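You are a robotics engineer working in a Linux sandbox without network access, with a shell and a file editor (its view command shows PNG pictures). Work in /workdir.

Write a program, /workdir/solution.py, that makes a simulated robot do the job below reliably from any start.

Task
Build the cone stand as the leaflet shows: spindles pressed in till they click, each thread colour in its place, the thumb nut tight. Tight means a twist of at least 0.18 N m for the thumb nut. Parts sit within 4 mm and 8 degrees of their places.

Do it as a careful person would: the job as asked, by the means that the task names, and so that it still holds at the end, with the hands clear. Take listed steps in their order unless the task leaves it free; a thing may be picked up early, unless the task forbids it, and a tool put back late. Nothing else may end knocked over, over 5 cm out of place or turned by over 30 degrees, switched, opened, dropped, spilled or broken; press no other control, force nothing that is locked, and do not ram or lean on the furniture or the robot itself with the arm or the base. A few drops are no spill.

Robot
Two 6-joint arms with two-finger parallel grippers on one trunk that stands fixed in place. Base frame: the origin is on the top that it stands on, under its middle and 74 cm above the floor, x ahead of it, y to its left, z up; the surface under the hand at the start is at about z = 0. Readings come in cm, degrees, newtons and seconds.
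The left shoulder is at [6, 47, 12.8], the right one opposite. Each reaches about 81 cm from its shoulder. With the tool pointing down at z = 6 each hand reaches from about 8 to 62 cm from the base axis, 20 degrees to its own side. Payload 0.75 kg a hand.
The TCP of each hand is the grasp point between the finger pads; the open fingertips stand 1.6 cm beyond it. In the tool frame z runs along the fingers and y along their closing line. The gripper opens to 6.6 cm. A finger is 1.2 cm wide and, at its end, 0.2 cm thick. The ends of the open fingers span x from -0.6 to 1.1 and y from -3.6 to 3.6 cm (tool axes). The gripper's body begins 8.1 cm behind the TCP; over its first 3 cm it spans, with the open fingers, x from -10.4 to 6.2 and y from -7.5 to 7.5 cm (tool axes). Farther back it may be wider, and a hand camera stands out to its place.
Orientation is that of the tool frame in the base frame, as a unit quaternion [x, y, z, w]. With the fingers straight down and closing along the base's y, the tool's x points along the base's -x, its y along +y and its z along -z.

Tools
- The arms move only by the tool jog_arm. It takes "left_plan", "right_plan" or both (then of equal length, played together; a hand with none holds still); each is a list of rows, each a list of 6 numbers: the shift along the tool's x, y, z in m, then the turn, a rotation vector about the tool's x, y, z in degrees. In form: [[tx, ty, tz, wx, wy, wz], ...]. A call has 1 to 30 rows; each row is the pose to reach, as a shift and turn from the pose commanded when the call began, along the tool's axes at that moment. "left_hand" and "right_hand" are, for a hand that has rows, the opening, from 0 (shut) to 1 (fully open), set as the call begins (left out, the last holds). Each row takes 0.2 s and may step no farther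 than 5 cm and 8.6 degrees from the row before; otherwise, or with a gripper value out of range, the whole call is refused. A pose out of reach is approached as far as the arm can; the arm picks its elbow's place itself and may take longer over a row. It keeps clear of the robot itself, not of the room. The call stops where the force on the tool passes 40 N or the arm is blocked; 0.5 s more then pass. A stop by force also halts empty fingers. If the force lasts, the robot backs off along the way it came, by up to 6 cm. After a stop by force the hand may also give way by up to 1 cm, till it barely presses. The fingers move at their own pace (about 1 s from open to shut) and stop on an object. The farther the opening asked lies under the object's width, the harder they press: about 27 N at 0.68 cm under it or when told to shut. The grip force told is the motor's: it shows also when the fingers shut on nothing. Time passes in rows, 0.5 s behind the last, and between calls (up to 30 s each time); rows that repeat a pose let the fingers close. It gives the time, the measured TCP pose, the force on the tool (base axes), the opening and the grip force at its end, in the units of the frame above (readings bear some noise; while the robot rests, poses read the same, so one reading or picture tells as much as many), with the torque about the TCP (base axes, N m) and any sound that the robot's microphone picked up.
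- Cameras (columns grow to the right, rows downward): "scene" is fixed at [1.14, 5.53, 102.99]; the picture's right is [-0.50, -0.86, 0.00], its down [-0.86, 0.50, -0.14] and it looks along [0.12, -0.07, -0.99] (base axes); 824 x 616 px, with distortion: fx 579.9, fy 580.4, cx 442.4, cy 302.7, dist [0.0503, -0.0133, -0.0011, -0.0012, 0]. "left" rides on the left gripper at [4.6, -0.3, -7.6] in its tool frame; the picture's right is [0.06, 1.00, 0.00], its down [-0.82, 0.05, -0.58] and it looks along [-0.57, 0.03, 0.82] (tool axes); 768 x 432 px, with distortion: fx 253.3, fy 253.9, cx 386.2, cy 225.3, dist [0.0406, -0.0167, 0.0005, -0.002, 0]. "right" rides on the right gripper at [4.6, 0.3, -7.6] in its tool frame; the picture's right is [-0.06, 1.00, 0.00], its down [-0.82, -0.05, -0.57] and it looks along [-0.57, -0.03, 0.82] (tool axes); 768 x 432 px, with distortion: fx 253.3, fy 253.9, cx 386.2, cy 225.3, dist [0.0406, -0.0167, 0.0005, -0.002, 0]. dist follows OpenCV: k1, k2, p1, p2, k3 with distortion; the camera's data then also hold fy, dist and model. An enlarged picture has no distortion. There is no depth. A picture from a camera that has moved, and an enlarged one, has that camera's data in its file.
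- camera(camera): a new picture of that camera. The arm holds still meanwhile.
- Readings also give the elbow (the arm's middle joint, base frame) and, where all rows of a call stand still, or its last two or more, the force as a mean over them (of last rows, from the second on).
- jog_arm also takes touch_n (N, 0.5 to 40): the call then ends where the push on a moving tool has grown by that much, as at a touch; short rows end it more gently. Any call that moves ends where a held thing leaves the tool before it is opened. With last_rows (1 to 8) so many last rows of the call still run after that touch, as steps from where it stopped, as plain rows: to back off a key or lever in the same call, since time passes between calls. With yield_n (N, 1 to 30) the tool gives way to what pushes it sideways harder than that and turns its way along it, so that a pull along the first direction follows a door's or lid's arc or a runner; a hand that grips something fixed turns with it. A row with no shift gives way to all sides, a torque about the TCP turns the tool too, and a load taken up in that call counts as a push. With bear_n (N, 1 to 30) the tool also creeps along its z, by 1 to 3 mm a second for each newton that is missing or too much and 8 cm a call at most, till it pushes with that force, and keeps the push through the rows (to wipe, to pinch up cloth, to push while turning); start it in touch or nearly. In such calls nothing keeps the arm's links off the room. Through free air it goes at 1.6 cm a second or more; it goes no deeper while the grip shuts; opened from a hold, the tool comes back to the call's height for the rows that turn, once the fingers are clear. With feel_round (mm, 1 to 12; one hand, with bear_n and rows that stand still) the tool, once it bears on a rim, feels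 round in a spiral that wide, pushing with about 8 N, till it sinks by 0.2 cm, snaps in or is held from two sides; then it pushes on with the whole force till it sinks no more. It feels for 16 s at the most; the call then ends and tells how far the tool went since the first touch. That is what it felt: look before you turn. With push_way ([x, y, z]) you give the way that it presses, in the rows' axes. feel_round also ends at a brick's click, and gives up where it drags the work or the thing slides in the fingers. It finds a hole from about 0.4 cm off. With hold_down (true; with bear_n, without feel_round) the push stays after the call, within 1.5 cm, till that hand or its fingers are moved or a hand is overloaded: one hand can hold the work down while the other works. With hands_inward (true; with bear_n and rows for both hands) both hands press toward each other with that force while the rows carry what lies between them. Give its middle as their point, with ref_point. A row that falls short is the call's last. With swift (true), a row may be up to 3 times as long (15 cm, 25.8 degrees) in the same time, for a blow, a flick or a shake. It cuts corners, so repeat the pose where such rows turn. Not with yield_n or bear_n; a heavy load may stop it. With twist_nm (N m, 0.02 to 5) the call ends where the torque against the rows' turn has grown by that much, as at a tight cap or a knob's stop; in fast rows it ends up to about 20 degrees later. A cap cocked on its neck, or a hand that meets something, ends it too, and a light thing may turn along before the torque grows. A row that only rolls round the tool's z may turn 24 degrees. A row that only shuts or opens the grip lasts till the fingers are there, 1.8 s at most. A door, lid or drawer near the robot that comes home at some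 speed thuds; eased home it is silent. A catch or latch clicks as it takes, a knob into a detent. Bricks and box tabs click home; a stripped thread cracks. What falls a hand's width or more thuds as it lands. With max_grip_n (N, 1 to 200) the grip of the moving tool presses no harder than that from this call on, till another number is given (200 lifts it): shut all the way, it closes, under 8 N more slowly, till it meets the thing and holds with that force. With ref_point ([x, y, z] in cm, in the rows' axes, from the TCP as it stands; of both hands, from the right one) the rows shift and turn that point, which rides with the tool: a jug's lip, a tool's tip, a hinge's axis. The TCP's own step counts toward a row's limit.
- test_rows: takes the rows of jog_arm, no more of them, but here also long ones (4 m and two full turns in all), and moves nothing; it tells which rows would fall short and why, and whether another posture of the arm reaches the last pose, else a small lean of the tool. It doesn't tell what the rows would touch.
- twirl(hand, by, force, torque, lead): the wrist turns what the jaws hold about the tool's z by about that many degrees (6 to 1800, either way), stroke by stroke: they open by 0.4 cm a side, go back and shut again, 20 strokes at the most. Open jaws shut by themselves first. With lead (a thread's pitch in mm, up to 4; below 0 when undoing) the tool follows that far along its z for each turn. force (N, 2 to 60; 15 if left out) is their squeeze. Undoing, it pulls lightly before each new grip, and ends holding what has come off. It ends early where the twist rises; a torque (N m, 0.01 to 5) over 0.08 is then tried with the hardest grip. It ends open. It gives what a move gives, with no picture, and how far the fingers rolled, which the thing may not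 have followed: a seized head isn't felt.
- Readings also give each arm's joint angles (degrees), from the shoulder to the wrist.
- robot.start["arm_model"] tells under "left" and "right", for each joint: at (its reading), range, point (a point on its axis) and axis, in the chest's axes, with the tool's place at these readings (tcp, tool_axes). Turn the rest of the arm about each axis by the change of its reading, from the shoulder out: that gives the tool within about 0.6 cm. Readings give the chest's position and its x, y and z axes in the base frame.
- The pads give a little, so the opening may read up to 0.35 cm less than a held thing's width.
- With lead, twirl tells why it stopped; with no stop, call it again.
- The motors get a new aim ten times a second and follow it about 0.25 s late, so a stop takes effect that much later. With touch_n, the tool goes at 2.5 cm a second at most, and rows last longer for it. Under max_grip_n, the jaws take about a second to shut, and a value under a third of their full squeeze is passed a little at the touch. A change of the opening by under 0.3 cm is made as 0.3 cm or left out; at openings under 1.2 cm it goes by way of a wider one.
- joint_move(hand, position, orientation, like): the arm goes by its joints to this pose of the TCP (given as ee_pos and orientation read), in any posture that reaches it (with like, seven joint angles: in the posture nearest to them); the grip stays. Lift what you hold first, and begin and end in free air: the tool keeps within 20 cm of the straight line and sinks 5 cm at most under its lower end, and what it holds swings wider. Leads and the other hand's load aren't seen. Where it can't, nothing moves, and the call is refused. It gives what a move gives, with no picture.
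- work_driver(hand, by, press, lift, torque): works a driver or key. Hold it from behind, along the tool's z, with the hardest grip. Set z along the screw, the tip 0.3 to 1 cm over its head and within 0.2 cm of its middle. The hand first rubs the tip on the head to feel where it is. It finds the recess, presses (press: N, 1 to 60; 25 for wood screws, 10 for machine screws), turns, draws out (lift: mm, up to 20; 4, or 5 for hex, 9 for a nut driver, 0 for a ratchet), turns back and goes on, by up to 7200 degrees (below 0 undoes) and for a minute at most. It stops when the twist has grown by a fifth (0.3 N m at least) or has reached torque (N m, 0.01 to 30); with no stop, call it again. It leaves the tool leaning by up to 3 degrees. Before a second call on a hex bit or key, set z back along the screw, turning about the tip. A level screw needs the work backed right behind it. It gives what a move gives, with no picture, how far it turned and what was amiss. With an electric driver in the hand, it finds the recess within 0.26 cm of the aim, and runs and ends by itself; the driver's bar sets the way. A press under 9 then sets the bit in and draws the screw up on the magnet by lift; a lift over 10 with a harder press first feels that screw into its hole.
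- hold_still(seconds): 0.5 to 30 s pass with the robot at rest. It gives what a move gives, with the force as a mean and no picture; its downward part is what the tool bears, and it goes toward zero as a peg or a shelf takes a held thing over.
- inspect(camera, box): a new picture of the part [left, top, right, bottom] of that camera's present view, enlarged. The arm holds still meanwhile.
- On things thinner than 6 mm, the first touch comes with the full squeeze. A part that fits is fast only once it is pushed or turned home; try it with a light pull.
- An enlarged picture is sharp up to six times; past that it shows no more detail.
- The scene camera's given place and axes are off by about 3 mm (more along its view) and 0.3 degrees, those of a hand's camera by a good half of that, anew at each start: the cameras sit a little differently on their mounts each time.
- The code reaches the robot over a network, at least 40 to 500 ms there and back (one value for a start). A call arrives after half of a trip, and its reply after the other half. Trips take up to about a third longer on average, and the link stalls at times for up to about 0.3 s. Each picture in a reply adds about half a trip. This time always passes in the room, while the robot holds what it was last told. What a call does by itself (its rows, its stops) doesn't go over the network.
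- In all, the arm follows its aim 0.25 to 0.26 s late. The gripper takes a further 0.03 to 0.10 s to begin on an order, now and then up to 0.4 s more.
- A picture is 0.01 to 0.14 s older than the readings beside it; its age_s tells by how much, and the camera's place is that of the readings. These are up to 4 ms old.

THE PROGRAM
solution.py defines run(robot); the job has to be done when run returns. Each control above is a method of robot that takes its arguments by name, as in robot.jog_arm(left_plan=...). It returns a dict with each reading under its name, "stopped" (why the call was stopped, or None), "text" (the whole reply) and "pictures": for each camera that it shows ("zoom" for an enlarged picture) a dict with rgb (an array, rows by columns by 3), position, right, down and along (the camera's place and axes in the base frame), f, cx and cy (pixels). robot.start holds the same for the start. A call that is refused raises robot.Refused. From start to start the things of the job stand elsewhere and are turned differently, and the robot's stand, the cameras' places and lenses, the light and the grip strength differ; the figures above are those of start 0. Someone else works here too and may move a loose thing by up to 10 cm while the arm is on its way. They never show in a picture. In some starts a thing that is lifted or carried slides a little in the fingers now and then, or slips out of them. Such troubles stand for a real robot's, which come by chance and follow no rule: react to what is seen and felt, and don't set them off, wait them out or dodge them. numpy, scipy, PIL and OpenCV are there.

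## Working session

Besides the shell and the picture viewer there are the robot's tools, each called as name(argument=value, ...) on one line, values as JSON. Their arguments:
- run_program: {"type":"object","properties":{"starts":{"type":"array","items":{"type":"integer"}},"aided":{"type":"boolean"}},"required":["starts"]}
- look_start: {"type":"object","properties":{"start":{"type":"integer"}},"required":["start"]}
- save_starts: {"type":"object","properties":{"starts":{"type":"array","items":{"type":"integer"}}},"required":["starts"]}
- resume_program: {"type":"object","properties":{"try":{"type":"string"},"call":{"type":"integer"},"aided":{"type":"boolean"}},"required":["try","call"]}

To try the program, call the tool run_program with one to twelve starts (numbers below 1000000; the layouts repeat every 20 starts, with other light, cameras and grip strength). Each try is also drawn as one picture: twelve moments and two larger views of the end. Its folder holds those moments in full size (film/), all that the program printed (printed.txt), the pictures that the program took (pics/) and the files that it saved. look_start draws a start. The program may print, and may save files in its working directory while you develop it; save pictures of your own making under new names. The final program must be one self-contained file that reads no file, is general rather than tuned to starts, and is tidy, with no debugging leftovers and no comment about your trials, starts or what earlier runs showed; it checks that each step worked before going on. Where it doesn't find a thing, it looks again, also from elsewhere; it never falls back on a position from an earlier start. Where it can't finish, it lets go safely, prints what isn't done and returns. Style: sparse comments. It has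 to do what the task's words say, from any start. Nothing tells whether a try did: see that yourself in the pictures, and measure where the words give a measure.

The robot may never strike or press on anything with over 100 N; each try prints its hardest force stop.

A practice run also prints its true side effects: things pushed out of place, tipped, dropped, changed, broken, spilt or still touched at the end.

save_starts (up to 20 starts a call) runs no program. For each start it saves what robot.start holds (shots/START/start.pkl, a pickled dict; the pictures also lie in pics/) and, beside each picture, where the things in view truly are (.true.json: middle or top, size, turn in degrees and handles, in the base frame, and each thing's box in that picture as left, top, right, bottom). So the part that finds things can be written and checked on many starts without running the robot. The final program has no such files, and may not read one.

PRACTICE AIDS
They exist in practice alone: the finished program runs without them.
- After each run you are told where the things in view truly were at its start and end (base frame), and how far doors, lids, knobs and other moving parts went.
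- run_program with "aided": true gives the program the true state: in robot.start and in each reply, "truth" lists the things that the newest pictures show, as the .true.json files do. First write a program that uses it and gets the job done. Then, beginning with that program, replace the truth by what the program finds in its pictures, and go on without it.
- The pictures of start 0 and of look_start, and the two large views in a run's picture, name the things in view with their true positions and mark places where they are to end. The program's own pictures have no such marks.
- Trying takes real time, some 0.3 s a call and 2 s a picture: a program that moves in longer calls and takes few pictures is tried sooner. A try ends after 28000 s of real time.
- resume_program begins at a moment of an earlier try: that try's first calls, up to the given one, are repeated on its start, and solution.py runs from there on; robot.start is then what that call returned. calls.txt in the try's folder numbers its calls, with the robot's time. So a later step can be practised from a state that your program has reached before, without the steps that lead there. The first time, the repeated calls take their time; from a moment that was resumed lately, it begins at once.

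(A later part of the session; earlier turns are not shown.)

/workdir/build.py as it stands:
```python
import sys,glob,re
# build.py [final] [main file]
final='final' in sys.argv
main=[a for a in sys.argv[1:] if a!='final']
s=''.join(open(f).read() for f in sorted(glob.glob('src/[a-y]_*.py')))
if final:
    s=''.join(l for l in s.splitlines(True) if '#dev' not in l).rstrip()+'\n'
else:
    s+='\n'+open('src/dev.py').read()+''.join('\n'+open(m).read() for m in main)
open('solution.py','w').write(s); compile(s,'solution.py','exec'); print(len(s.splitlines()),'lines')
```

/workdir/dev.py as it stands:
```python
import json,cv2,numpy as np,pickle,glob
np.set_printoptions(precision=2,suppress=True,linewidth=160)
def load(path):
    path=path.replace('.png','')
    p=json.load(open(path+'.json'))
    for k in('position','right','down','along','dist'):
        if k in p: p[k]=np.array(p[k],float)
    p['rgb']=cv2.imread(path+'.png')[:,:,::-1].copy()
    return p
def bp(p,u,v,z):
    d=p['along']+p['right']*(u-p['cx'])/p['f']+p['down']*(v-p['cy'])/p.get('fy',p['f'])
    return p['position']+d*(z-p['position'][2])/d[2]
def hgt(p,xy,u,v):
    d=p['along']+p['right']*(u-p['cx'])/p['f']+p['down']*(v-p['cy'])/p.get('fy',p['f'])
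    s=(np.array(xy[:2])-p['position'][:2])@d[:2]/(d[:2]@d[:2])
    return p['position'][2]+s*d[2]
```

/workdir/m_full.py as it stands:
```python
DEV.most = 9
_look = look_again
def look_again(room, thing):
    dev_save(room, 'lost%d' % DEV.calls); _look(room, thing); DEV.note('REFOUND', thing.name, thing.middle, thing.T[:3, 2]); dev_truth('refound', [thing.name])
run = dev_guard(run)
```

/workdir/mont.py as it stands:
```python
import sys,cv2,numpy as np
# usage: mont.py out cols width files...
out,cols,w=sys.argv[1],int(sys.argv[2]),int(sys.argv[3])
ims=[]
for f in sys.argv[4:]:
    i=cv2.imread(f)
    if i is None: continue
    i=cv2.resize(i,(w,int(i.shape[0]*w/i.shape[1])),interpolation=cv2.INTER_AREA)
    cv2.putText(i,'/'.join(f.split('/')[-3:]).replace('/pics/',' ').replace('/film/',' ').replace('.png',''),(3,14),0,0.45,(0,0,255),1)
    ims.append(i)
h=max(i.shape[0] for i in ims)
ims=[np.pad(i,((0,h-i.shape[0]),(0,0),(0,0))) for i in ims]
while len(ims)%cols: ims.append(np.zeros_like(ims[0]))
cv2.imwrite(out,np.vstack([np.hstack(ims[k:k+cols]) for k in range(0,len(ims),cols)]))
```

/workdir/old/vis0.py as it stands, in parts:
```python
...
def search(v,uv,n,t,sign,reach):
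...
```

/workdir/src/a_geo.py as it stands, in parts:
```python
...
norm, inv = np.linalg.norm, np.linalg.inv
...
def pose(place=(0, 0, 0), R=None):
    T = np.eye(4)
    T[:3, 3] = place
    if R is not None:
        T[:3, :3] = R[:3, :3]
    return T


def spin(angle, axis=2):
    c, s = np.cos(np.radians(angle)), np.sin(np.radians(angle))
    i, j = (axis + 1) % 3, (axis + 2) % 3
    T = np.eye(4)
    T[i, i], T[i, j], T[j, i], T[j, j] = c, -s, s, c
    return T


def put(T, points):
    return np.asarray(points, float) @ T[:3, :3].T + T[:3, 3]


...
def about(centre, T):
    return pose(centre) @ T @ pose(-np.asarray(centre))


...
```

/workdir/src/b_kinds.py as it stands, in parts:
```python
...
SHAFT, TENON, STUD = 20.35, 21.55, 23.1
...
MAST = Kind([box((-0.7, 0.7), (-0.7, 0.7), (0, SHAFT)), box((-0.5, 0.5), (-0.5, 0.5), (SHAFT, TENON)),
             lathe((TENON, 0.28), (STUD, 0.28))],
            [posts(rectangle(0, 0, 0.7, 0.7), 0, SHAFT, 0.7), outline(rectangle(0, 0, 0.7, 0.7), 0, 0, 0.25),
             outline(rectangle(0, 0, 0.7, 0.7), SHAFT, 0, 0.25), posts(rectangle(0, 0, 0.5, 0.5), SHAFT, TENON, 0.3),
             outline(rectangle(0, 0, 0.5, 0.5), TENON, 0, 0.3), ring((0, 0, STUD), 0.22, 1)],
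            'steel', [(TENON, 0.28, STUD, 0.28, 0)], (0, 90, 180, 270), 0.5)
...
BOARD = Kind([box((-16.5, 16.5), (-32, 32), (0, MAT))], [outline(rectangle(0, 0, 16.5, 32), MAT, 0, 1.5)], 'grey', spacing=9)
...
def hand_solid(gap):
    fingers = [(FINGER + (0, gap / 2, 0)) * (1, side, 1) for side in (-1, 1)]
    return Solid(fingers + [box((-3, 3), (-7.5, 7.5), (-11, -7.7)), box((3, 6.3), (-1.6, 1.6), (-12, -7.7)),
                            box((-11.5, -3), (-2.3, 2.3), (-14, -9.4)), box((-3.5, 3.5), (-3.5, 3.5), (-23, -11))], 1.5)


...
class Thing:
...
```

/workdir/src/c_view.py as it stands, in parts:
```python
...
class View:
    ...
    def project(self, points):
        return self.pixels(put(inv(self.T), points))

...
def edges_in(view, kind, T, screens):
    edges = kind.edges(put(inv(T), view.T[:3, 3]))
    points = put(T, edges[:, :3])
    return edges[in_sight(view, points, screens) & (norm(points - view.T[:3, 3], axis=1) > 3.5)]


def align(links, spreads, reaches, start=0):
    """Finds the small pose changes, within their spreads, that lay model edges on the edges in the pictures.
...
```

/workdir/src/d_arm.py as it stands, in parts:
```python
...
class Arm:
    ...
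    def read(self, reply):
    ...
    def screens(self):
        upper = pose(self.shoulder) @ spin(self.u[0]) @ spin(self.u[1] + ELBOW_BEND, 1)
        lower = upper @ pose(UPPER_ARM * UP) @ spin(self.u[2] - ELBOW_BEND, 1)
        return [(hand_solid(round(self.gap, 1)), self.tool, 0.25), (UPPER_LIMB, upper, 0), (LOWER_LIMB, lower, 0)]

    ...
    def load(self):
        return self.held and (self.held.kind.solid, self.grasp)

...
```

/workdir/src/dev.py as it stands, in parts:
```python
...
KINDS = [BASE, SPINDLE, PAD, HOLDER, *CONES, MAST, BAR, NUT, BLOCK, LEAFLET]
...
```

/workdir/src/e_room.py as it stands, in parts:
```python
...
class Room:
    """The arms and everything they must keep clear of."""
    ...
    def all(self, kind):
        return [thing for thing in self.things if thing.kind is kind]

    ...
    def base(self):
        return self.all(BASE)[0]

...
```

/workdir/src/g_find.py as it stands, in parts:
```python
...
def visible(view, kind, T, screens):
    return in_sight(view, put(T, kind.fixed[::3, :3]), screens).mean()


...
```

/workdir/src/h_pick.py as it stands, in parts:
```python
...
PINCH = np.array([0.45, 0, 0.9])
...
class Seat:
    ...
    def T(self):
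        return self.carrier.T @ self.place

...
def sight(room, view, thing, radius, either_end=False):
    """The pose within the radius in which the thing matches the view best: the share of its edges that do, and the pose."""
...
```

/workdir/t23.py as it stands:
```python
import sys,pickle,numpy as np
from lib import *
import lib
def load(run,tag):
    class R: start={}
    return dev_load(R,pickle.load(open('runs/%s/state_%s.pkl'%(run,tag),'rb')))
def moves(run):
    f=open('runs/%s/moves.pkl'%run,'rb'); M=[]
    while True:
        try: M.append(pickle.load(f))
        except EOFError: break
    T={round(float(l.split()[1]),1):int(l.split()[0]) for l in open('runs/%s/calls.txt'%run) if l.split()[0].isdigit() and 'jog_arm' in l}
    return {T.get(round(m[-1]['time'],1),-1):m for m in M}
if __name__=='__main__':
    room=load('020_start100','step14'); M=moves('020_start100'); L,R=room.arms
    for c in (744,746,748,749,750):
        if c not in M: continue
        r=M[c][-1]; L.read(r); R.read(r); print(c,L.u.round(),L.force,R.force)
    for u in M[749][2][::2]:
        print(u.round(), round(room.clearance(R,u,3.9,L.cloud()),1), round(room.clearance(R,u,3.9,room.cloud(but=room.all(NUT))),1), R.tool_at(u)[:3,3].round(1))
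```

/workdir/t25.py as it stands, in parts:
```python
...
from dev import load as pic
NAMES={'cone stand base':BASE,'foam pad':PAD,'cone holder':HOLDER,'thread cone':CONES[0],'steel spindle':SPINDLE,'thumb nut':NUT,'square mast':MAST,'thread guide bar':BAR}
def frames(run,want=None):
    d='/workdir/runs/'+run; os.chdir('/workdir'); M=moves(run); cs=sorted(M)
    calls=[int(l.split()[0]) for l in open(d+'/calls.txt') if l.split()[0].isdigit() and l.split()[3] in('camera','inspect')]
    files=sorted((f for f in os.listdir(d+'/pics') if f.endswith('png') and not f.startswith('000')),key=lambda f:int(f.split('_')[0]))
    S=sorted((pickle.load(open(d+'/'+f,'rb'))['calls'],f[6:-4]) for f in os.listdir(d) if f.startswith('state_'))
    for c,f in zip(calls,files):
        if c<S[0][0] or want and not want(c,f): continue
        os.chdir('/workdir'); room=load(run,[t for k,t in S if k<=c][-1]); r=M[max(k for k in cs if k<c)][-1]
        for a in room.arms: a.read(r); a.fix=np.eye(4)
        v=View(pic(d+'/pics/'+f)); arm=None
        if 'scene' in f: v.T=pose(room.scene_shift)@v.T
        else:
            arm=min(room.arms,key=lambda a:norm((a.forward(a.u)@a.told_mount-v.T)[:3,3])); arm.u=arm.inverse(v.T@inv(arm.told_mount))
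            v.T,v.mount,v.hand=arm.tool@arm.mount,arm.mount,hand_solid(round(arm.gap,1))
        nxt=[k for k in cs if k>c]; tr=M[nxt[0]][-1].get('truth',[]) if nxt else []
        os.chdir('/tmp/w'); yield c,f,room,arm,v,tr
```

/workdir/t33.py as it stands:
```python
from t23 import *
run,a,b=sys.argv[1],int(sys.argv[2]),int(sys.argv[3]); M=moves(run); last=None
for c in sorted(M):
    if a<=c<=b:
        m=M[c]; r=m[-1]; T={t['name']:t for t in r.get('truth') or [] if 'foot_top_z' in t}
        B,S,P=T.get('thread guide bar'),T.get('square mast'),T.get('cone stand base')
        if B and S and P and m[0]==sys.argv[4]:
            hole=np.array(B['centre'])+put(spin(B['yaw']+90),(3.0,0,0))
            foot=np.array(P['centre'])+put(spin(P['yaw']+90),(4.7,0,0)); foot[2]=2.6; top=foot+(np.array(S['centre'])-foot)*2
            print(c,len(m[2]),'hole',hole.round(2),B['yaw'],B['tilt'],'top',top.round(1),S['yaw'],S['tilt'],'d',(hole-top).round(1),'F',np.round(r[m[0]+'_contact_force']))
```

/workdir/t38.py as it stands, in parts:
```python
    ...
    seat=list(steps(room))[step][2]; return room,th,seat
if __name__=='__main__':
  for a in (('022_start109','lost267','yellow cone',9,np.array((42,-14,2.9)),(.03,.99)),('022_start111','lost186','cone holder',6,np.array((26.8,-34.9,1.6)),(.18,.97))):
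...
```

```bash
cd /workdir; cat lib.py; python3 build.py m_full.py >/dev/null; cat > t41.py <<'E'
# the mast's two ends in the pictures in which it was located
from t25 import *
import glob
rng=np.random.default_rng(0)
SW=about((0,0,SHAFT/2),spin(180,0)); data=[]
for run in sys.argv[2:]:
    os.chdir('/workdir'); M=moves(run); cs=sorted(M); o=[]
    def want(c,f):
        m=M[max(k for k in cs if k<c)]; t=[t for t in m[-1].get('truth') or [] if t['name']=='square mast']
        return 'zoom' in f and t and abs(t[0]['centre'][2]-2)<.05 and any(k.endswith('_hand') for k in m[5])
    try:
      for c,f,room,arm,v,tr in frames(run,want):
        th=room.all(MAST)[0]; t=[t for t in tr if t['name']=='square mast']; B=[t for t in tr if 'base' in t['name']]
        if not t or not B or abs(t[0]['centre'][2]-2)>.05: continue
        true=pose(np.array(t[0]['centre'])+(room.base.middle-B[0]['centre'])*(1,1,0))@spin(90,0)@pose(-MAST.solid.middle)
        scr=room.screens([th]); vis=visible(v,MAST,true,scr); d=norm(v.T[:3,3]-put(true,MAST.solid.middle)); hover=d<17 and put(arm.tool,PINCH)[2]<9
        mid=v.project(put(true,MAST.solid.middle))/v.size
        if vis<(.5 if hover else .7) or d>36 or not hover and (abs(mid-.5).max()>.27 or d<28): continue
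        data.append((run,c,hover,true,v.rgb,v.T,v.f,v.centre,v.distortion,v.mount,arm.gap,[(KINDS.index(x.kind),x.T) for x in room.things if x is not th],room.mat.T,t[0]['yaw']))
        o.append('%d%s'%(c,'H'*int(hover)))
    except Exception as e: o.append(repr(e)[:60])
    print(run,*o,flush=True)
pickle.dump(data,open('/tmp/'+sys.argv[1],'wb'))
E
(python3 t41.py ma.pkl $(cd runs; ls -d 024_* 02[01]_*) & python3 t41.py mb.pkl $(cd runs; ls -d 023_* 022_*); wait) 2>&1 | paste -sd';' | cut -c1-2500
```

```text
import glob,json,pickle,time
from dev import load
for _f in sorted(glob.glob('/workdir/src/[a-y]_*.py'))+['/workdir/src/dev.py']: exec(compile(open(_f).read(),_f,'exec'))
np.set_printoptions(precision=2,suppress=True,linewidth=170)
def truth(i):
    tr=json.load(open(f'shots/{i}/pics/000_scene.true.json')); return tr if isinstance(tr,list) else tr['things']
def records(p):
    o=[]
    with open(p,'rb') as f:
        while True:
            try: o.append(pickle.load(f))
            except EOFError: return o
022_start102 160;022_start105 140H 142H;020_start100 341 363 443;022_start106 159H;020_start101 138 158;022_start108 177H;020_start103 299 317;022_start109 143 315H;020_start104 169 238 305 453H;022_start111 247H 249H;022_start113 156;020_start107 266;022_start114 109;022_start115 IndexError('list index out of range');020_start110 125 136 146;020_start111 IndexError('list index out of range');022_start116 140H;022_start117 139 150 191 212 216H;020_start112 417;020_start114 IndexError('list index out of range');022_start118;023_start202 36 38H;023_start205 24 26H;023_start206 24 26H;023_start208 22 24H;023_start209 24 26H;020_start117 136 196 222 234 304 324 349 399H;023_start211 36 38H;023_start213 36 38H;023_start215 34 36H;023_start216 36 38H;023_start217 28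 30H;023_start218 22 24H;020_start118;023_start219 28 30H;020_start119 183 280 292;021_start119 IndexError('list index out of range');024_start220 110 255 318 416 441;024_start221 155 166 221 285 341 459;024_start223 108 140 230 251 353 437;024_start224 129 165 317 329 404 458;024_start227 107 249 418 444 468;024_start228 149 310 337 409 425;024_start230 183 335 346 473;024_start232 398 535;024_start234;024_start237 135 156 168 178 231 251 296 331 335H;024_start238 117 148 447 472;024_start239 168 214 362 510
```

```bash
cd /workdir; python3 - <<'E'
s=open('t41.py').read()
s=s.replace("""        m=M[max(k for k in cs if k<c)]; t=[t for t in m[-1].get('truth') or [] if t['name']=='square mast']
        return 'zoom' in f and t and abs(t[0]['centre'][2]-2)<.05 and any(k.endswith('_hand') for k in m[5])""","""        m=M[max(k for k in cs if k<c)]
        return 'scene' not in f and (c0<c<c0+14 or c0==0 and c<45) and any(k.endswith('_hand') for k in m[5])""")
s=s.replace("    def want(c,f):","""    txt=open('runs/%s/notes.txt'%run).read(); a=re.search(r'STATE step11 call (\\d+)',txt); c0=int(a.group(1)) if a else 0
    TR=[(k,M[k][-1]['truth']) for k in cs if k>c0-30 and any(t['name']=='square mast' and abs(t['centre'][2]-2)<.05 for t in M[k][-1].get('truth') or []) and any('base' in t['name'] for t in M[k][-1]['truth'])]
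    def want(c,f):""")
s=s.replace("th=room.all(MAST)[0]; t=","tr=min(TR,key=lambda x:abs(x[0]-c))[1]; th=room.all(MAST)[0]; t=")
s=s.replace("if vis<(.5 if hover else .7) or d>36 or not hover and (abs(mid-.5).max()>.27 or d<28): continue","if vis<.3 or d>36 or not hover and (abs(mid-.5).max()>.27 or d<28): continue")
s=s.replace("hover=d<17 and put(arm.tool,PINCH)[2]<9","hover=d<20 and put(arm.tool,PINCH)[2]<9")
open('t42.py','w').write(s)
E
(python3 t42.py mc.pkl $(cd runs; ls -d 024_*) & python3 t42.py md.pkl $(cd runs; ls -d 023_* 022_*); wait) 2>&1 | paste -sd';' | cut -c1-2500
```

```text
024_start220 441 444H;022_start102;022_start105 43;024_start221 459 462H;024_start223 437 440H;022_start106 41;024_start224 458 461H;022_start108;022_start109;022_start111;024_start227 444 447H;022_start113;024_start228 425 428H;022_start114;022_start115 IndexError('list index out of range');022_start116;024_start230 473 475H;022_start117;022_start118;024_start232 535 538H;023_start202 36 38H;024_start234;023_start205 24 26H;023_start206 24 26H;024_start237 ValueError('min() iterable argument is empty');023_start208 22 24H;024_start238 472 475H;023_start209 24 26H;023_start211 36 38H;024_start239 510 513H;023_start213 36 38H 40H 42H;023_start215 34 36H;023_start216 36 38H;023_start217 28 30H;023_start218 22 24H 32;023_start219 28 30H
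```

```bash
cd /workdir; cat > t43.py <<'E'
from lib import *
import sys,os
os.chdir('/tmp/w')
SW=about((0,0,SHAFT/2),spin(180,0))
def cases(names):
    seen=set()
    for n in names:
        for run,c,hover,true,rgb,T,f,ce,di,mount,gap,things,mat,yaw in pickle.load(open('/tmp/'+n,'rb')):
            if (run,c) in seen: continue
            seen.add((run,c))
            v=View(dict(rgb=rgb,right=T[:3,0],down=T[:3,1],along=T[:3,2],position=T[:3,3],f=f[0],fy=f[1],cx=ce[0],cy=ce[1],dist=di)); v.mount=mount; v.hand=hand_solid(round(gap,1))
            class R: pass
            room=Room.__new__(Room); room.arms=[]; room.things=[Thing('x',KINDS[k],T) for k,T in things]; room.mat=Thing('mat',BOARD,mat); room.misses=[]; room.furniture=[]
            th=Thing('mast',MAST,true); room.things.append(th)
            yield run,c,hover,true,v,room,th,yaw
if __name__=='__main__':
  for run,c,hover,true,v,room,th,yaw in cases(sys.argv[1:]):
    s='%s %d %s %.0f:'%(run[-3:],c,'H' if hover else 'f',yaw); scr=room.screens([th])
    for G in (true,true@SW):
        th.T=G; sh,T=sight(room,v,th,2.5)
        if T is None: s+=' NONE'; continue
        e=edges_in(v,MAST,T,scr); _,(m,)=align([(v,e,lambda D:inv(v.T)@T@D[0])],[(0.01,)*6],(0.1,)); z=e[:,2]
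        f=lambda k:'%d/%d'%(m[k].sum(),k.sum())
        s+=' | %.2f dy %.1f foot %s shaft %s sh %s tenon %s stud %s'%(sh,(T-G)[1,3],f(z<.01),f((z>.01)&(z<SHAFT-.01)),f(abs(z-SHAFT)<.011),f((z>SHAFT+.011)&(z<TENON+.01)),f(z>TENON+.01))
    print(s,flush=True)
E
(python3 t43.py mc.pkl >/tmp/o1 & python3 t43.py md.pkl >/tmp/o2; wait); cat /tmp/o1 /tmp/o2
```

```text
220 441 f 34: | 0.76 dy -0.2 foot 5/10 shaft 82/87 sh 12/14 tenon 14/19 stud 7/24 | 0.68 dy -0.2 foot 14/20 shaft 77/87 sh 5/10 tenon 1/13 stud 0/6
220 444 H 34: | 0.95 dy 0.1 foot 0/0 shaft 38/38 sh 9/9 tenon 16/16 stud 10/14 | 0.89 dy -0.0 foot 5/9 shaft 37/38 sh 0/0 tenon 0/0 stud 0/0
221 459 f 36: | 0.79 dy -0.0 foot 4/4 shaft 83/86 sh 1/13 tenon 21/21 stud 11/24 | 0.94 dy -0.1 foot 18/20 shaft 84/86 sh 5/5 tenon 0/3 stud 0/0
221 462 H 36: | 1.00 dy -0.0 foot 11/11 shaft 71/71 sh 0/0 tenon 0/0 stud 0/0 | 0.76 dy -0.0 foot 0/0 shaft 71/71 sh 11/11 tenon 0/15 stud 0/12
223 437 f 31: | 0.78 dy -0.2 foot 0/10 shaft 85/87 sh 17/20 tenon 10/17 stud 6/17 | 0.77 dy -0.2 foot 19/20 shaft 85/87 sh 0/10 tenon 1/14 stud 0/6
223 440 H 31: | 1.00 dy -0.2 foot 8/8 shaft 40/40 sh 0/0 tenon 0/0 stud 0/0 | 0.62 dy -0.2 foot 0/0 shaft 40/40 sh 8/8 tenon 0/13 stud 0/13
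224 458 f 32: | 0.66 dy 0.1 foot 14/20 shaft 59/87 sh 6/10 tenon 7/14 stud 6/6 | 0.50 dy -0.9 foot 7/10 shaft 56/87 sh 3/14 tenon 11/19 stud 0/24
224 461 H 32: | 1.00 dy 0.1 foot 0/0 shaft 40/40 sh 8/8 tenon 16/16 stud 13/14 | 0.98 dy 0.1 foot 7/8 shaft 40/40 sh 0/0 tenon 0/0 stud 0/0
227 444 f 37: | 0.79 dy -0.2 foot 6/10 shaft 85/87 sh 12/14 tenon 12/19 stud 6/24 | 0.66 dy -0.2 foot 13/20 shaft 85/87 sh 6/10 tenon 0/14 stud 0/6
227 447 H 37: | 0.89 dy 0.2 foot 0/0 shaft 38/38 sh 4/7 tenon 13/13 stud 10/14 | 1.00 dy 0.2 foot 7/7 shaft 38/38 sh 0/0 tenon 0/0 stud 0/0
228 425 f 36: | 0.77 dy 0.0 foot 6/10 shaft 87/87 sh 3/14 tenon 17/19 stud 5/24 | 0.73 dy -0.1 foot 13/20 shaft 86/87 sh 5/10 tenon 0/14 stud 0/6
228 428 H 36: | 0.91 dy 0.2 foot 0/0 shaft 39/39 sh 6/7 tenon 13/13 stud 10/15 | 0.96 dy 0.1 foot 4/7 shaft 40/40 sh 0/0 tenon 0/0 stud 0/0
230 473 f 41: | 0.78 dy -0.1 foot 7/10 shaft 85/87 sh 0/13 tenon 21/21 stud 8/24 | 0.79 dy -0.2 foot 18/20 shaft 85/87 sh 5/10 tenon 0/14 stud 0/5
230 475 H 41: | 0.92 dy -0.0 foot 0/0 shaft 38/38 sh 7/9 tenon 15/15 stud 10/13 | 0.98 dy -0.0 foot 8/9 shaft 38/38 sh 0/0 tenon 0/0 stud 0/0
232 535 f 30: | 0.85 dy 0.0 foot 17/20 shaft 83/87 sh 0/10 tenon 12/14 stud 6/6 | 0.69 dy -1.1 foot 8/10 shaft 87/87 sh 1/13 tenon 8/19 stud 1/24
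232 538 H 30: | 0.97 dy 0.1 foot 0/0 shaft 40/40 sh 7/9 tenon 16/16 stud 13/13 | 0.94 dy -1.1 foot 8/9 shaft 42/44 sh 0/0 tenon 0/0 stud 0/0
238 472 f 37: | 0.79 dy -0.3 foot 9/10 shaft 86/87 sh 10/14 tenon 13/19 stud 3/24 | 0.67 dy -0.3 foot 10/20 shaft 85/87 sh 9/10 tenon 0/14 stud 0/6
238 475 H 37: | 0.89 dy 0.0 foot 0/0 shaft 38/38 sh 4/9 tenon 13/13 stud 12/15 | 0.94 dy -1.2 foot 6/7 shaft 40/42 sh 0/0 tenon 0/0 stud 0/0
239 510 f 13: | 0.79 dy 0.1 foot 3/3 shaft 83/86 sh 0/13 tenon 21/21 stud 9/24 | 0.92 dy 0.0 foot 18/20 shaft 84/86 sh 1/3 tenon 0/3 stud 0/0
239 513 H 13: | 0.86 dy -1.0 foot 0/0 shaft 53/54 sh 6/9 tenon 3/9 stud 2/2 | 0.94 dy -0.9 foot 6/9 shaft 53/54 sh 0/0 tenon 0/0 stud 0/0
105 43 f 30: | 0.64 dy -0.3 foot 7/20 shaft 62/87 sh 4/10 tenon 10/13 stud 3/5 | 0.58 dy -0.3 foot 9/12 shaft 86/87 sh 12/17 tenon 2/20 stud 3/22
106 41 f 35: | 0.71 dy -0.4 foot 7/20 shaft 71/87 sh 3/10 tenon 9/11 stud 5/5 | 0.62 dy -0.1 foot 3/10 shaft 72/87 sh 10/14 tenon 2/19 stud 8/24
202 36 f 38: | 0.76 dy -0.2 foot 7/10 shaft 82/87 sh 10/14 tenon 13/19 stud 5/24 | 0.65 dy 0.0 foot 13/20 shaft 86/87 sh 6/10 tenon 2/14 stud 2/6
202 38 H 38: | 0.84 dy 0.3 foot 2/7 shaft 51/58 sh 14/16 tenon 4/4 stud 0/0 | 0.72 dy 0.3 foot 15/20 shaft 50/58 sh 2/7 tenon 3/5 stud 0/0
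205 24 f 30: | 0.85 dy -0.1 foot 15/20 shaft 86/87 sh 3/10 tenon 9/14 stud 4/6 | 0.70 dy -0.1 foot 3/10 shaft 86/87 sh 10/14 tenon 1/19 stud 1/14
205 26 H 30: | 0.97 dy 0.1 foot 5/7 shaft 58/58 sh 14/16 tenon 6/6 stud 0/0 | 0.94 dy 0.1 foot 14/20 shaft 58/58 sh 4/7 tenon 3/5 stud 0/0
206 24 f 38: | 0.73 dy -0.1 foot 6/10 shaft 84/87 sh 4/14 tenon 14/19 stud 4/24 | 0.74 dy -0.2 foot 11/20 shaft 86/87 sh 6/10 tenon 0/13 stud 1/6
206 26 H 38: | 0.92 dy 0.0 foot 8/8 shaft 55/58 sh 8/8 tenon 0/0 stud 0/0 | 0.75 dy 0.1 foot 10/10 shaft 51/58 sh 8/8 tenon 0/9 stud 0/2
208 22 f 34: | 0.66 dy 0.2 foot 8/10 shaft 85/87 sh 9/14 tenon 16/19 stud 14/24 | 0.59 dy 0.2 foot 11/20 shaft 85/87 sh 3/10 tenon 5/14 stud 0/6
208 24 H 34: | 0.90 dy 0.4 foot 7/7 shaft 50/58 sh 2/10 tenon 0/1 stud 0/0 | 0.79 dy -0.2 foot 0/0 shaft 48/58 sh 2/7 tenon 4/9 stud 0/0
209 24 f 28: | 0.68 dy 0.1 foot 5/10 shaft 73/87 sh 4/14 tenon 12/19 stud 9/24 | 0.58 dy -0.1 foot 13/20 shaft 68/87 sh 7/10 tenon 1/13 stud 0/6
209 26 H 28: | 0.94 dy 0.4 foot 7/8 shaft 58/59 sh 6/16 tenon 2/4 stud 0/0 | 0.89 dy 0.2 foot 13/14 shaft 57/58 sh 3/8 tenon 3/5 stud 0/0
211 36 f 32: | 0.69 dy 0.0 foot 3/10 shaft 85/87 sh 11/14 tenon 17/19 stud 13/24 | 0.58 dy -0.2 foot 13/20 shaft 79/87 sh 1/10 tenon 0/14 stud 0/6
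211 38 H 32: | 0.97 dy 0.2 foot 7/7 shaft 55/57 sh 0/0 tenon 0/0 stud 0/0 | 0.82 dy 0.2 foot 0/0 shaft 55/57 sh 7/7 tenon 0/9 stud 0/2
213 36 f 39: | 0.81 dy -0.3 foot 7/10 shaft 85/87 sh 11/14 tenon 12/19 stud 8/24 | 0.72 dy -0.3 foot 11/20 shaft 85/87 sh 7/10 tenon 0/14 stud 0/6
213 38 H 39: | 0.74 dy 0.1 foot 0/8 shaft 52/59 sh 8/16 tenon 5/5 stud 0/0 | 0.66 dy 0.1 foot 8/20 shaft 52/59 sh 0/8 tenon 0/5 stud 0/0
213 40 H 39: | 0.78 dy -3.3 foot 2/8 shaft 48/56 sh 0/0 tenon 0/0 stud 0/0 | 0.73 dy -5.1 foot 0/0 shaft 47/52 sh 3/8 tenon 0/9 stud 0/2
213 42 H 39: | 0.73 dy 0.2 foot 1/8 shaft 51/59 sh 12/16 tenon 19/20 stud 17/24 | 0.70 dy -1.2 foot 11/20 shaft 51/59 sh 1/8 tenon 1/5 stud 0/0
215 34 f 32: | 0.69 dy -0.2 foot 11/20 shaft 84/87 sh 6/10 tenon 9/14 stud 6/6 | 0.62 dy -1.3 foot 3/10 shaft 76/87 sh 3/14 tenon 10/19 stud 1/24
215 36 H 32: | 0.90 dy -0.1 foot 5/10 shaft 84/87 sh 10/16 tenon 4/4 stud 0/0 | 0.85 dy 1.1 foot 10/20 shaft 86/87 sh 9/10 tenon 0/5 stud 0/0
216 36 f 39: | 0.78 dy -0.0 foot 9/10 shaft 85/87 sh 11/14 tenon 12/19 stud 3/24 | 0.74 dy -0.1 foot 11/20 shaft 84/87 sh 9/10 tenon 0/14 stud 0/6
216 38 H 39: | 0.88 dy 0.3 foot 6/8 shaft 52/58 sh 0/0 tenon 0/0 stud 0/0 | 0.75 dy 0.3 foot 0/0 shaft 52/58 sh 6/8 tenon 0/9 stud 0/2
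217 28 f 17: | 0.80 dy 0.1 foot 14/20 shaft 85/87 sh 6/10 tenon 6/14 stud 5/6 | 0.72 dy 0.1 foot 6/10 shaft 85/87 sh 10/14 tenon 0/19 stud 0/18
217 30 H 17: | 0.84 dy -0.0 foot 2/7 shaft 54/58 sh 13/14 tenon 0/4 stud 0/0 | 0.86 dy 0.1 foot 12/20 shaft 55/58 sh 2/7 tenon 3/5 stud 0/0
218 22 f 28: | 0.79 dy -0.2 foot 6/10 shaft 86/87 sh 8/14 tenon 14/19 stud 8/24 | 0.74 dy -1.2 foot 8/20 shaft 84/87 sh 3/10 tenon 5/14 stud 1/6
218 24 H 28: | 0.88 dy 0.2 foot 1/7 shaft 57/58 sh 13/16 tenon 5/5 stud 0/0 | 0.79 dy 0.2 foot 12/20 shaft 57/58 sh 3/8 tenon 0/5 stud 0/0
218 32 f 33: | 0.75 dy -2.7 foot 3/10 shaft 45/45 sh 3/9 tenon 7/10 stud 0/3 | 0.47 dy -5.2 foot 7/10 shaft 51/80 sh 3/11 tenon 6/19 stud 0/24
219 28 f 14: | 0.79 dy 0.2 foot 9/10 shaft 85/87 sh 0/13 tenon 21/21 stud 8/24 | 0.80 dy 0.1 foot 18/20 shaft 86/87 sh 4/10 tenon 1/14 stud 0/5
219 30 H 14: | 0.97 dy 0.5 foot 7/7 shaft 55/58 sh 5/16 tenon 1/4 stud 0/0 | 0.81 dy 0.3 foot 13/14 shaft 55/58 sh 3/7 tenon 3/5 stud 0/0
```

```bash
cd /workdir; cat > t44.py <<'E'
import re,sys,glob
for f in sorted(glob.glob('runs/02[34]_*/notes.txt')):
    o=[];on=False
    for l in open(f):
        if l.startswith('lined'): on='mast' in l; o+=['L%s'%re.findall(r'\[(.*?)\]',l)[0].split()[-1]]*on
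        elif on and l.startswith('  sunk'): o.append(l.split()[1]+'/'+l.split()[-1])
        elif on and l.startswith('  is in'): o.append('I'+l.split()[3])
        elif l.startswith('SEATED? mast'): o.append('S'+l.split()[2]); on=False
    print(f[5:17],' '.join(o)[:260])
E
python3 t44.py; python3 t33.py 024_start224 515 560 left | awk 'NR%2==0' | head -22;  awk '/STATE step12/{f=1} f' runs/024_start224/notes.txt | cut -c1-300 | sed -n 7,22p
```

```text
023_start202 L0.91 -0.99/1.1 I-1.05 -3.36/5.5 S0.84
023_start205 L0.92 -0.9/0.8 I-0.36 L0.83 -1.07/-0.7 I-1. -3.27/8.6 S0.87
023_start206 L0.82 -0.98/0. I-1.19 -3.48/4.3 S0.83
023_start208 L0.9 -1./-0.6 I-1.15 -3.29/7.7 S0.86
023_start209 L0.91 -1.1/0.3 I-1.16 -3.3/5.9 S0.87
023_start211 L0.83 -1.19/0.7 I-1.27 -3.28/6.3 S0.85
023_start213 L0.91 -0.99/-0.7 I-1.08 -3.23/8.9 S0.85
023_start215 L0.89 -0.94/0.3 I-1.01 -3.4/7.9 S0.89
023_start216 L0.75 -1.03/0.1 I-1.09 -3.1/8.9 S0.91
023_start217 L0.79 0.09/4.5 -0.05/2.1 0.12/3.2 L0.8 -1.28/-0.5 I-0.64 -2.78/13.3 S0.79
023_start218 L0.95 -1.12/0.3 I-1.16 -3.43/1.1 S0.89
023_start219 L0.79 -0.96/-1.6 I-0.6 -3.04/14.2 S0.82
024_start220 L0.9 -1.09/0. I-1.18 -3.32/5.3 S0.83
024_start221 L0.72 -0.64/0.3 -0.14/-1.3 -0.7/1.5 L0.73 -0.79/1.6 I-0.8 -0.78/11.4 S0.61
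024_start223 L0.6 0.51/7.4 0.53/2.3 0.48/5.9 L0.68 0.09/3.3 0.1/2.7 0.12/2.6 L0.79 0.1/2.5 0.1/3.2 0.1/2.5 L0.76 0.9/7. 1.05/3. 1.04/5.4 L0.83 0.13/3.5 0.16/-0.7 0.04/1.3 L0.74 0.09/2.7 0.15/-0.5 0.38/-1.4 L0.78 0.02/1. 0.06/0.4 0./2.4 0.46/0.1 0.27/11.8 L0.83 -0.04/2.3 -1
024_start224 L0.88 -0.95/1.9 I-0.9 -3.1/8.5 S0.84
024_start227 L0.87 -0.98/1.9 I-1. -3.34/7.9 S0.83
024_start228 L0.9 -0.03/2.3 -1.07/0.2 I-1.04 -3.2/10.5 S0.83
024_start230 L0.84 -1.05/0.7 I-1.1 -3.18/6.6 S0.74
024_start232 L0.88 -1.26/-1.9 I-1.2 -3.14/7.9 S0.84
024_start234 
024_start237 L0.89 -0.93/0.1 I-0.74 -3.2/10. S0.8
024_start238 L0.87 -1.27/1.4 I-1.16 -3.17/10. S0.79
024_start239 L0.79 -0.97/0.7 I-0.22 L0.74 -0.75/4.6 I-0.28 L0.78 -0.67/4.8 -0.67/4.4 0.12/3.9 L0.77 -0.13/3.1 -0.01/3.5 -0.75/5.6 I-1.11 -1.17/16.6 S0.8
516 2 hole [39.9  2.3 25.9] -90.0 1 top [39.7  2.2 25.8] -91.0 0 d [0.2 0.1 0.1] F [-1.  4. -1.]
518 2 hole [39.8   2.45 24.8 ] -91.0 1 top [39.7  2.4 25.8] -91.0 1 d [ 0.1  0.1 -1. ] F [ 3. -7.  1.]
523 2 hole [39.8  2.3 24.8] -90.0 1 top [39.7  2.2 25.8] -91.0 0 d [ 0.1  0.1 -1. ] F [ 1. -1.  5.]
525 2 hole [39.6  2.3 24.8] -90.0 1 top [39.5  2.2 25.8] -91.0 0 d [ 0.1  0.1 -1. ] F [-2.  4.  4.]
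527 2 hole [39.7   2.25 24.8 ] -91.0 1 top [39.7  2.2 25.8] -91.0 0 d [-0.   0.1 -1. ] F [ 3. -7.  1.]
529 2 hole [39.7  2.3 24.8] -90.0 1 top [39.7  2.  25.8] -91.0 0 d [-0.   0.3 -1. ] F [-1.  4.  1.]
531 2 hole [39.7  2.3 24.8] -90.0 1 top [39.7  2.2 25.8] -91.0 0 d [-0.   0.1 -1. ] F [ 1. -2.  6.]
535 2 hole [39.9   2.75 24.9 ] -91.0 1 top [39.7  2.6 25.8] -91.0 1 d [ 0.2  0.2 -0.9] F [ 2. -6.  0.]
537 2 hole [39.9   2.75 24.8 ] -91.0 2 top [39.7  2.6 25.8] -91.0 1 d [ 0.2  0.2 -1. ] F [-1.  2.  5.]
539 2 hole [39.7   2.75 24.9 ] -91.0 2 top [39.5  2.6 25.8] -91.0 1 d [ 0.2  0.2 -0.9] F [-1.  2.  4.]
541 2 hole [39.8   2.75 25.4 ] -91.0 2 top [39.7  2.4 25.8] -91.0 1 d [ 0.1  0.4 -0.4] F [ 0.  1. -1.]
543 2 hole [39.8   2.75 25.  ] -91.0 2 top [39.7  2.6 25.8] -91.0 1 d [ 0.1  0.2 -0.8] F [-1.  3. -1.]
545 2 hole [39.8  2.7 24.9] -90.0 2 top [39.7  2.6 25.8] -91.0 1 d [ 0.1  0.1 -0.9] F [-0.  0.  4.]
547 2 hole [39.9   2.75 24.9 ] -91.0 2 top [39.7  2.6 25.8] -91.0 1 d [ 0.2  0.2 -0.9] F [-1. -1.  6.]
549 2 hole [39.9   2.65 24.9 ] -91.0 2 top [39.7  2.4 25.8] -91.0 1 d [ 0.2  0.3 -0.9] F [ 0. -2. -2.]
553 2 hole [39.7   2.85 25.2 ] -91.0 2 top [39.7  2.6 25.8] -91.0 1 d [-0.   0.3 -0.6] F [-0. -0. -0.]
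555 2 hole [39.7  2.9 25. ] -90.0 2 top [39.5  2.6 25.8] -91.0 2 d [ 0.2  0.3 -0.8] F [ 0.  0. -1.]
557 2 hole [39.6   2.95 24.8 ] -91.0 2 top [39.5  2.8 25.8] -91.0 2 d [ 0.1  0.2 -1. ] F [ 4. -9.  6.]
559 2 hole [39.6   2.95 24.7 ] -91.0 2 top [39.5  2.8 25.8] -91.0 2 d [ 0.1  0.2 -1.1] F [-2.  2.  7.]
  trim [0.08 0.06 0.08] [ 0.19 -0.32  0.  ]
  at [-0.03 -0.02 -0.08] F [ 4.4 -2.2 -2.7]
grip guide bar 2.49 2.6 [ 0.06 -0.02  0.03] 33.5
watch 2.01 [-105.   62.]
  gauge base [-0.01  0.02  0.   -0.   -0.    0.01] mast [-0.    0.    0.   -0.97  0.05 -0.21]  bar [-0.05  0.   -0.08  0.09  0.28 -0.3 ] cam [ 0.13 -0.04  0.11 -0.14 -0.22  0.21] cam [ 0.27 -0.08  0.06 -0.09  0.2   0.03] 0/0 8/8 0/0 86/96 60/60 23/23 rough [ 0.23 -0.04  0.28  0.45 -0.14  0.32]
  gauge base [-0.  0. -0. -0.  0. -0.] mast [-0.    0.    0.   -0.03  0.01 -0.03]  bar [ 0.01  0.01 -0.02 -0.03  0.09 -0.03] cam [-0.    0.01  0.01 -0.03 -0.01  0.01] cam [-0.    0.   -0.01  0.01 -0.01  0.  ] 0/0 8/8 0/0 81/100 60/62 17/21 rough 
lined guide bar [0.57 0.81 0.93] [ 0.3  -0.61 -0.17] [-1.33  0.41  0.59] release 0.
  sunk -1.4 [-0.02  0.16] Fz 1.2
watch 8.03 [-90.  62.]
  gauge base [-0.    0.02 -0.   -0.    0.   -0.01] mast [-0.    0.   -0.   -0.51 -0.03 -0.21]  bar [-0.03 -0.01  0.07  0.13 -0.26  0.04] cam [-0.24  0.25 -0.15 -0.06 -0.11 -0.1 ] cam [ 0.17 -0.04 -0.34  0.   -0.01  0.08] 0/0 0/0 14/18 47/47 55/56 43/49 rough [-0.26  0.01 -0.16  0.21 -0.05 -0.13]
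  gauge base [ 0. -0. -0.  0.  0. -0.] mast [ 0.   -0.   -0.    0.01  0.02 -0.03]  bar [-0.    0.    0.01  0.01 -0.   -0.  ] cam [ 0.02  0.02 -0.   -0.    0.   -0.  ] cam [ 0.01 -0.01 -0.02  0.01  0.   -0.  ] 0/0 0/0 0/0 47/50 55/62 43/50 rough 
  is in 0.88 -1.15 [0.05 0.2 ] 1.74
  sunk 0.35 [-0.06  0.01] Fz 3.6
  sunk 0.35 [-0.02  0.01] Fz 6.5
watch 7.94 [-89.  63.]
  gauge base [-0.    0.01  0.   -0.    0.    0.01] mast [-0.    0.    0.   -0.06  0.08  0.03]  bar [-0.   -0.01 -0.01  0.16 -0.08  0.08] cam [ 0.03 -0.33  0.05 -0.05 -0.06  0.1 ] cam [-0.2   0.02  0.16 -0.03  0.04 -0.  ] 0/0 0/0 0/0 51/51 62/62 49/50 rough [ 0.   -0.47 -0.01 -0.14  0.06  0.07]
```

```bash
cd /workdir; awk '/STATE step12/{f=1} /STATE step13/{f=0} f' runs/024_start230/notes.txt | cut -c1-360 | sed -n 8,27p; python3 t33.py 024_start230 515 590 left | awk 'NR%3==1' | head -22; ls runs/024_start230/f*gaugeguidebar* | head -9
```

```text
watch 2.75 [-105.   62.]
explore [1.24 3.  ]
  explored 0 3
  gauge base [-0.01 -0.03  0.   -0.   -0.   -0.12] mast [-0.    0.    0.01 -0.19  0.   -0.64]  bar [-0.04  0.    0.03 -0.2   0.1   0.18] cam [ 0.3   0.13  0.27 -0.12  0.07  0.31] cam [ 0.18 -0.    0.31 -0.11 -0.22 -0.27] 0/0 8/8 6/7 74/97 60/60 36/36 rough [ 0.18 -0.02  0.24  0.15  0.02  0.26]
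  gauge base [-0.   -0.    0.   -0.   -0.   -0.01] mast [-0.   -0.    0.    0.02 -0.   -0.04]  bar [ 0.    0.   -0.01 -0.02  0.01 -0.01] cam [-0.01 -0.    0.   -0.02  0.    0.02] cam [-0.01  0.01  0.02 -0.01 -0.01 -0.01] 0/0 8/8 3/18 70/97 58/60 35/39 rough 
lined guide bar [0.57 0.63 0.94] [ 0.74 -0.1   0.58] [-1.44  0.52  0.38] release 0.
  sunk -0.27 [-0.01  0.02] Fz 1.2
  sunk 0.07 [-0.08  0.1 ] Fz -2.9
  sunk -0.27 [0.1  0.05] Fz 2.2
watch 0.62 [-105.   63.]
watch 6.64 [-135.   62.]
  gauge base [-0.02 -0.01 -0.   -0.    0.   -0.07] mast [-0.    0.   -0.    0.06 -0.18 -0.42]  bar [ 0.01  0.   -0.01 -0.15 -0.12 -0.08] cam [-0.63  0.02 -0.17 -0.11 -0.02 -0.06] cam [ 0.04  0.06  0.1   0.08 -0.05 -0.  ] cam [-0.12  0.02 -0.09 -0.05 -0.21 -0.13] 0/0 6/6 0/0 0/0 69/91 50/72 60/60 28/49 60/61 rough [-0.71  0.04 -0.14  0.02 -0.03  0.   -0.11  0
  gauge base [-0.   -0.   -0.    0.   -0.   -0.01] mast [-0.   -0.   -0.    0.04 -0.03 -0.02]  bar [-0.01  0.   -0.01 -0.   -0.09 -0.01] cam [-0.01  0.04  0.03 -0.   -0.01  0.01] cam [ 0.01  0.03 -0.02  0.02 -0.01 -0.02] cam [-0.02 -0.    0.01 -0.04 -0.01  0.01] 0/0 6/6 0/0 0/0 57/91 23/54 58/61 14/45 64/66 rough 
lined guide bar [0.43 0.55 0.79] [-0.39  0.04  0.19] [-0.98  0.27  0.01] release 0.
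  sunk 0.32 [0.07 0.13] Fz 4.
  sunk 0.34 [-0.15  0.03] Fz 7.8
  sunk 0.35 [ 0.16 -0.22] Fz 3.2
watch 2.08 [-105.   62.]
watch 6.61 [-135.   62.]
  gauge base [ 0.02  0.03 -0.   -0.    0.    0.03] mast [ 0.    0.   -0.   -0.55  0.54 -0.11]  bar [ 0.08 -0.02 -0.09  0.08 -1.72 -0.09] cam [ 0.04 -0.07 -0.03  0.14 -0.07 -0.09] cam [ 0.25 -0.09 -0.07 -0.19 -0.29 -0.05] cam [-0.15  0.14 -0.18  0.17  0.06 -0.11] 0/0 8/8 0/0 0/0 77/97 54/74 57/61 16/29 58/59 rough [ 0.33  0.12  0.03  0.17  0.09  0.37  0.03  0
518 6 hole [40.99 -0.71 27.7 ] -94.0 1 top [40.9 -0.4 25.8] -93.0 0 d [ 0.1 -0.4  1.9] F [-4.  9. -4.]
521 2 hole [40.89 -0.81 27.2 ] -94.0 0 top [40.9 -0.4 25.8] -93.0 0 d [-0.  -0.5  1.4] F [-1.  1. -1.]
524 2 hole [40.99 -0.81 26.8 ] -94.0 0 top [40.9 -0.4 25.8] -93.0 0 d [ 0.1 -0.5  1. ] F [ 0. -1.  1.]
527 2 hole [41.   -0.76 26.3 ] -93.0 1 top [40.9 -0.4 25.8] -93.0 0 d [ 0.1 -0.4  0.5] F [-2.  5.  1.]
530 2 hole [40.9  -0.76 26.6 ] -93.0 1 top [40.9 -0.4 25.8] -93.0 0 d [-0.  -0.4  0.8] F [-1.  4. -3.]
533 2 hole [40.89 -0.91 27.4 ] -94.0 1 top [40.9 -0.4 25.8] -93.0 0 d [-0.  -0.6  1.6] F [ 1.  0. -0.]
536 2 hole [40.9  -0.86 26.4 ] -93.0 1 top [40.9 -0.4 25.8] -93.0 0 d [-0.  -0.5  0.6] F [-3.  9. -5.]
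539 2 hole [41.   -0.66 26.7 ] -93.0 1 top [40.9 -0.4 25.8] -93.0 0 d [ 0.1 -0.3  0.9] F [ 3. -9.  2.]
546 7 hole [40.59 -0.76 27.2 ] -95.0 1 top [40.9 -0.4 25.8] -93.0 0 d [-0.3 -0.4  1.4] F [-2.  7. -3.]
549 2 hole [40.59 -0.96 26.7 ] -95.0 0 top [40.9 -0.4 25.8] -93.0 0 d [-0.3 -0.6  0.9] F [ 0.  2. -1.]
552 2 hole [40.49 -0.86 26.3 ] -95.0 0 top [40.9 -0.6 25.8] -93.0 0 d [-0.4 -0.3  0.5] F [-4.  8. -1.]
555 2 hole [40.59 -0.81 26.3 ] -94.0 1 top [41.1 -0.4 25.8] -93.0 0 d [-0.5 -0.5  0.5] F [-2.  3.  4.]
558 2 hole [40.39 -0.91 26.6 ] -94.0 1 top [40.9 -0.4 25.8] -93.0 0 d [-0.5 -0.6  0.8] F [-0.  1.  1.]
561 2 hole [40.59 -0.86 26.1 ] -95.0 3 top [41.1 -0.6 25.8] -93.0 0 d [-0.5 -0.3  0.3] F [ 1. -2.  6.]
564 2 hole [40.58 -0.81 26.1 ] -96.0 3 top [40.9 -0.4 25.8] -93.0 0 d [-0.3 -0.5  0.3] F [ 3. -6.  1.]
567 2 hole [40.59 -0.76 26.1 ] -95.0 4 top [40.9 -0.4 25.8] -93.0 0 d [-0.3 -0.4  0.3] F [-1.  6. -0.]
570 2 hole [40.48 -0.91 26.6 ] -96.0 4 top [40.9 -0.6 25.8] -94.0 0 d [-0.4 -0.4  0.8] F [ 3. -8.  1.]
578 6 hole [40.99 -0.66 27.1 ] -95.0 1 top [40.9 -0.4 25.8] -94.0 0 d [ 0.1 -0.3  1.3] F [-4.  8. -5.]
581 2 hole [40.99 -0.56 26.5 ] -95.0 0 top [40.9 -0.4 25.8] -94.0 0 d [ 0.1 -0.2  0.7] F [-2.  6. -3.]
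584 2 hole [40.99 -0.61 26.1 ] -94.0 0 top [40.9 -0.4 25.8] -94.0 0 d [ 0.1 -0.3  0.3] F [-1.  3. -1.]
587 2 hole [40.99 -0.66 24.8 ] -95.0 0 top [40.9 -0.4 25.8] -94.0 0 d [ 0.1 -0.3 -1. ] F [ 4. -9.  3.]
runs/024_start230/f065_gaugeguidebar_0.jpg
runs/024_start230/f065_gaugeguidebar_1.jpg
runs/024_start230/f066_gaugeguidebar_0.jpg
runs/024_start230/f066_gaugeguidebar_1.jpg
runs/024_start230/f066_gaugeguidebar_2.jpg
runs/024_start230/f067_gaugeguidebar_0.jpg
runs/024_start230/f067_gaugeguidebar_1.jpg
runs/024_start230/f067_gaugeguidebar_2.jpg
runs/024_start230/f068_gaugeguidebar_0.jpg
```

```bash
cd /workdir; python3 mont.py /tmp/a.jpg 2 800 runs/024_start230/f065_gaugeguidebar_{0,1}.jpg runs/024_start230/f066_gaugeguidebar_{1,2}.jpg $(ls runs/024_start224/f*gaugeguidebar* | sed -n '2p;6p')
```

```text
(no output)
```

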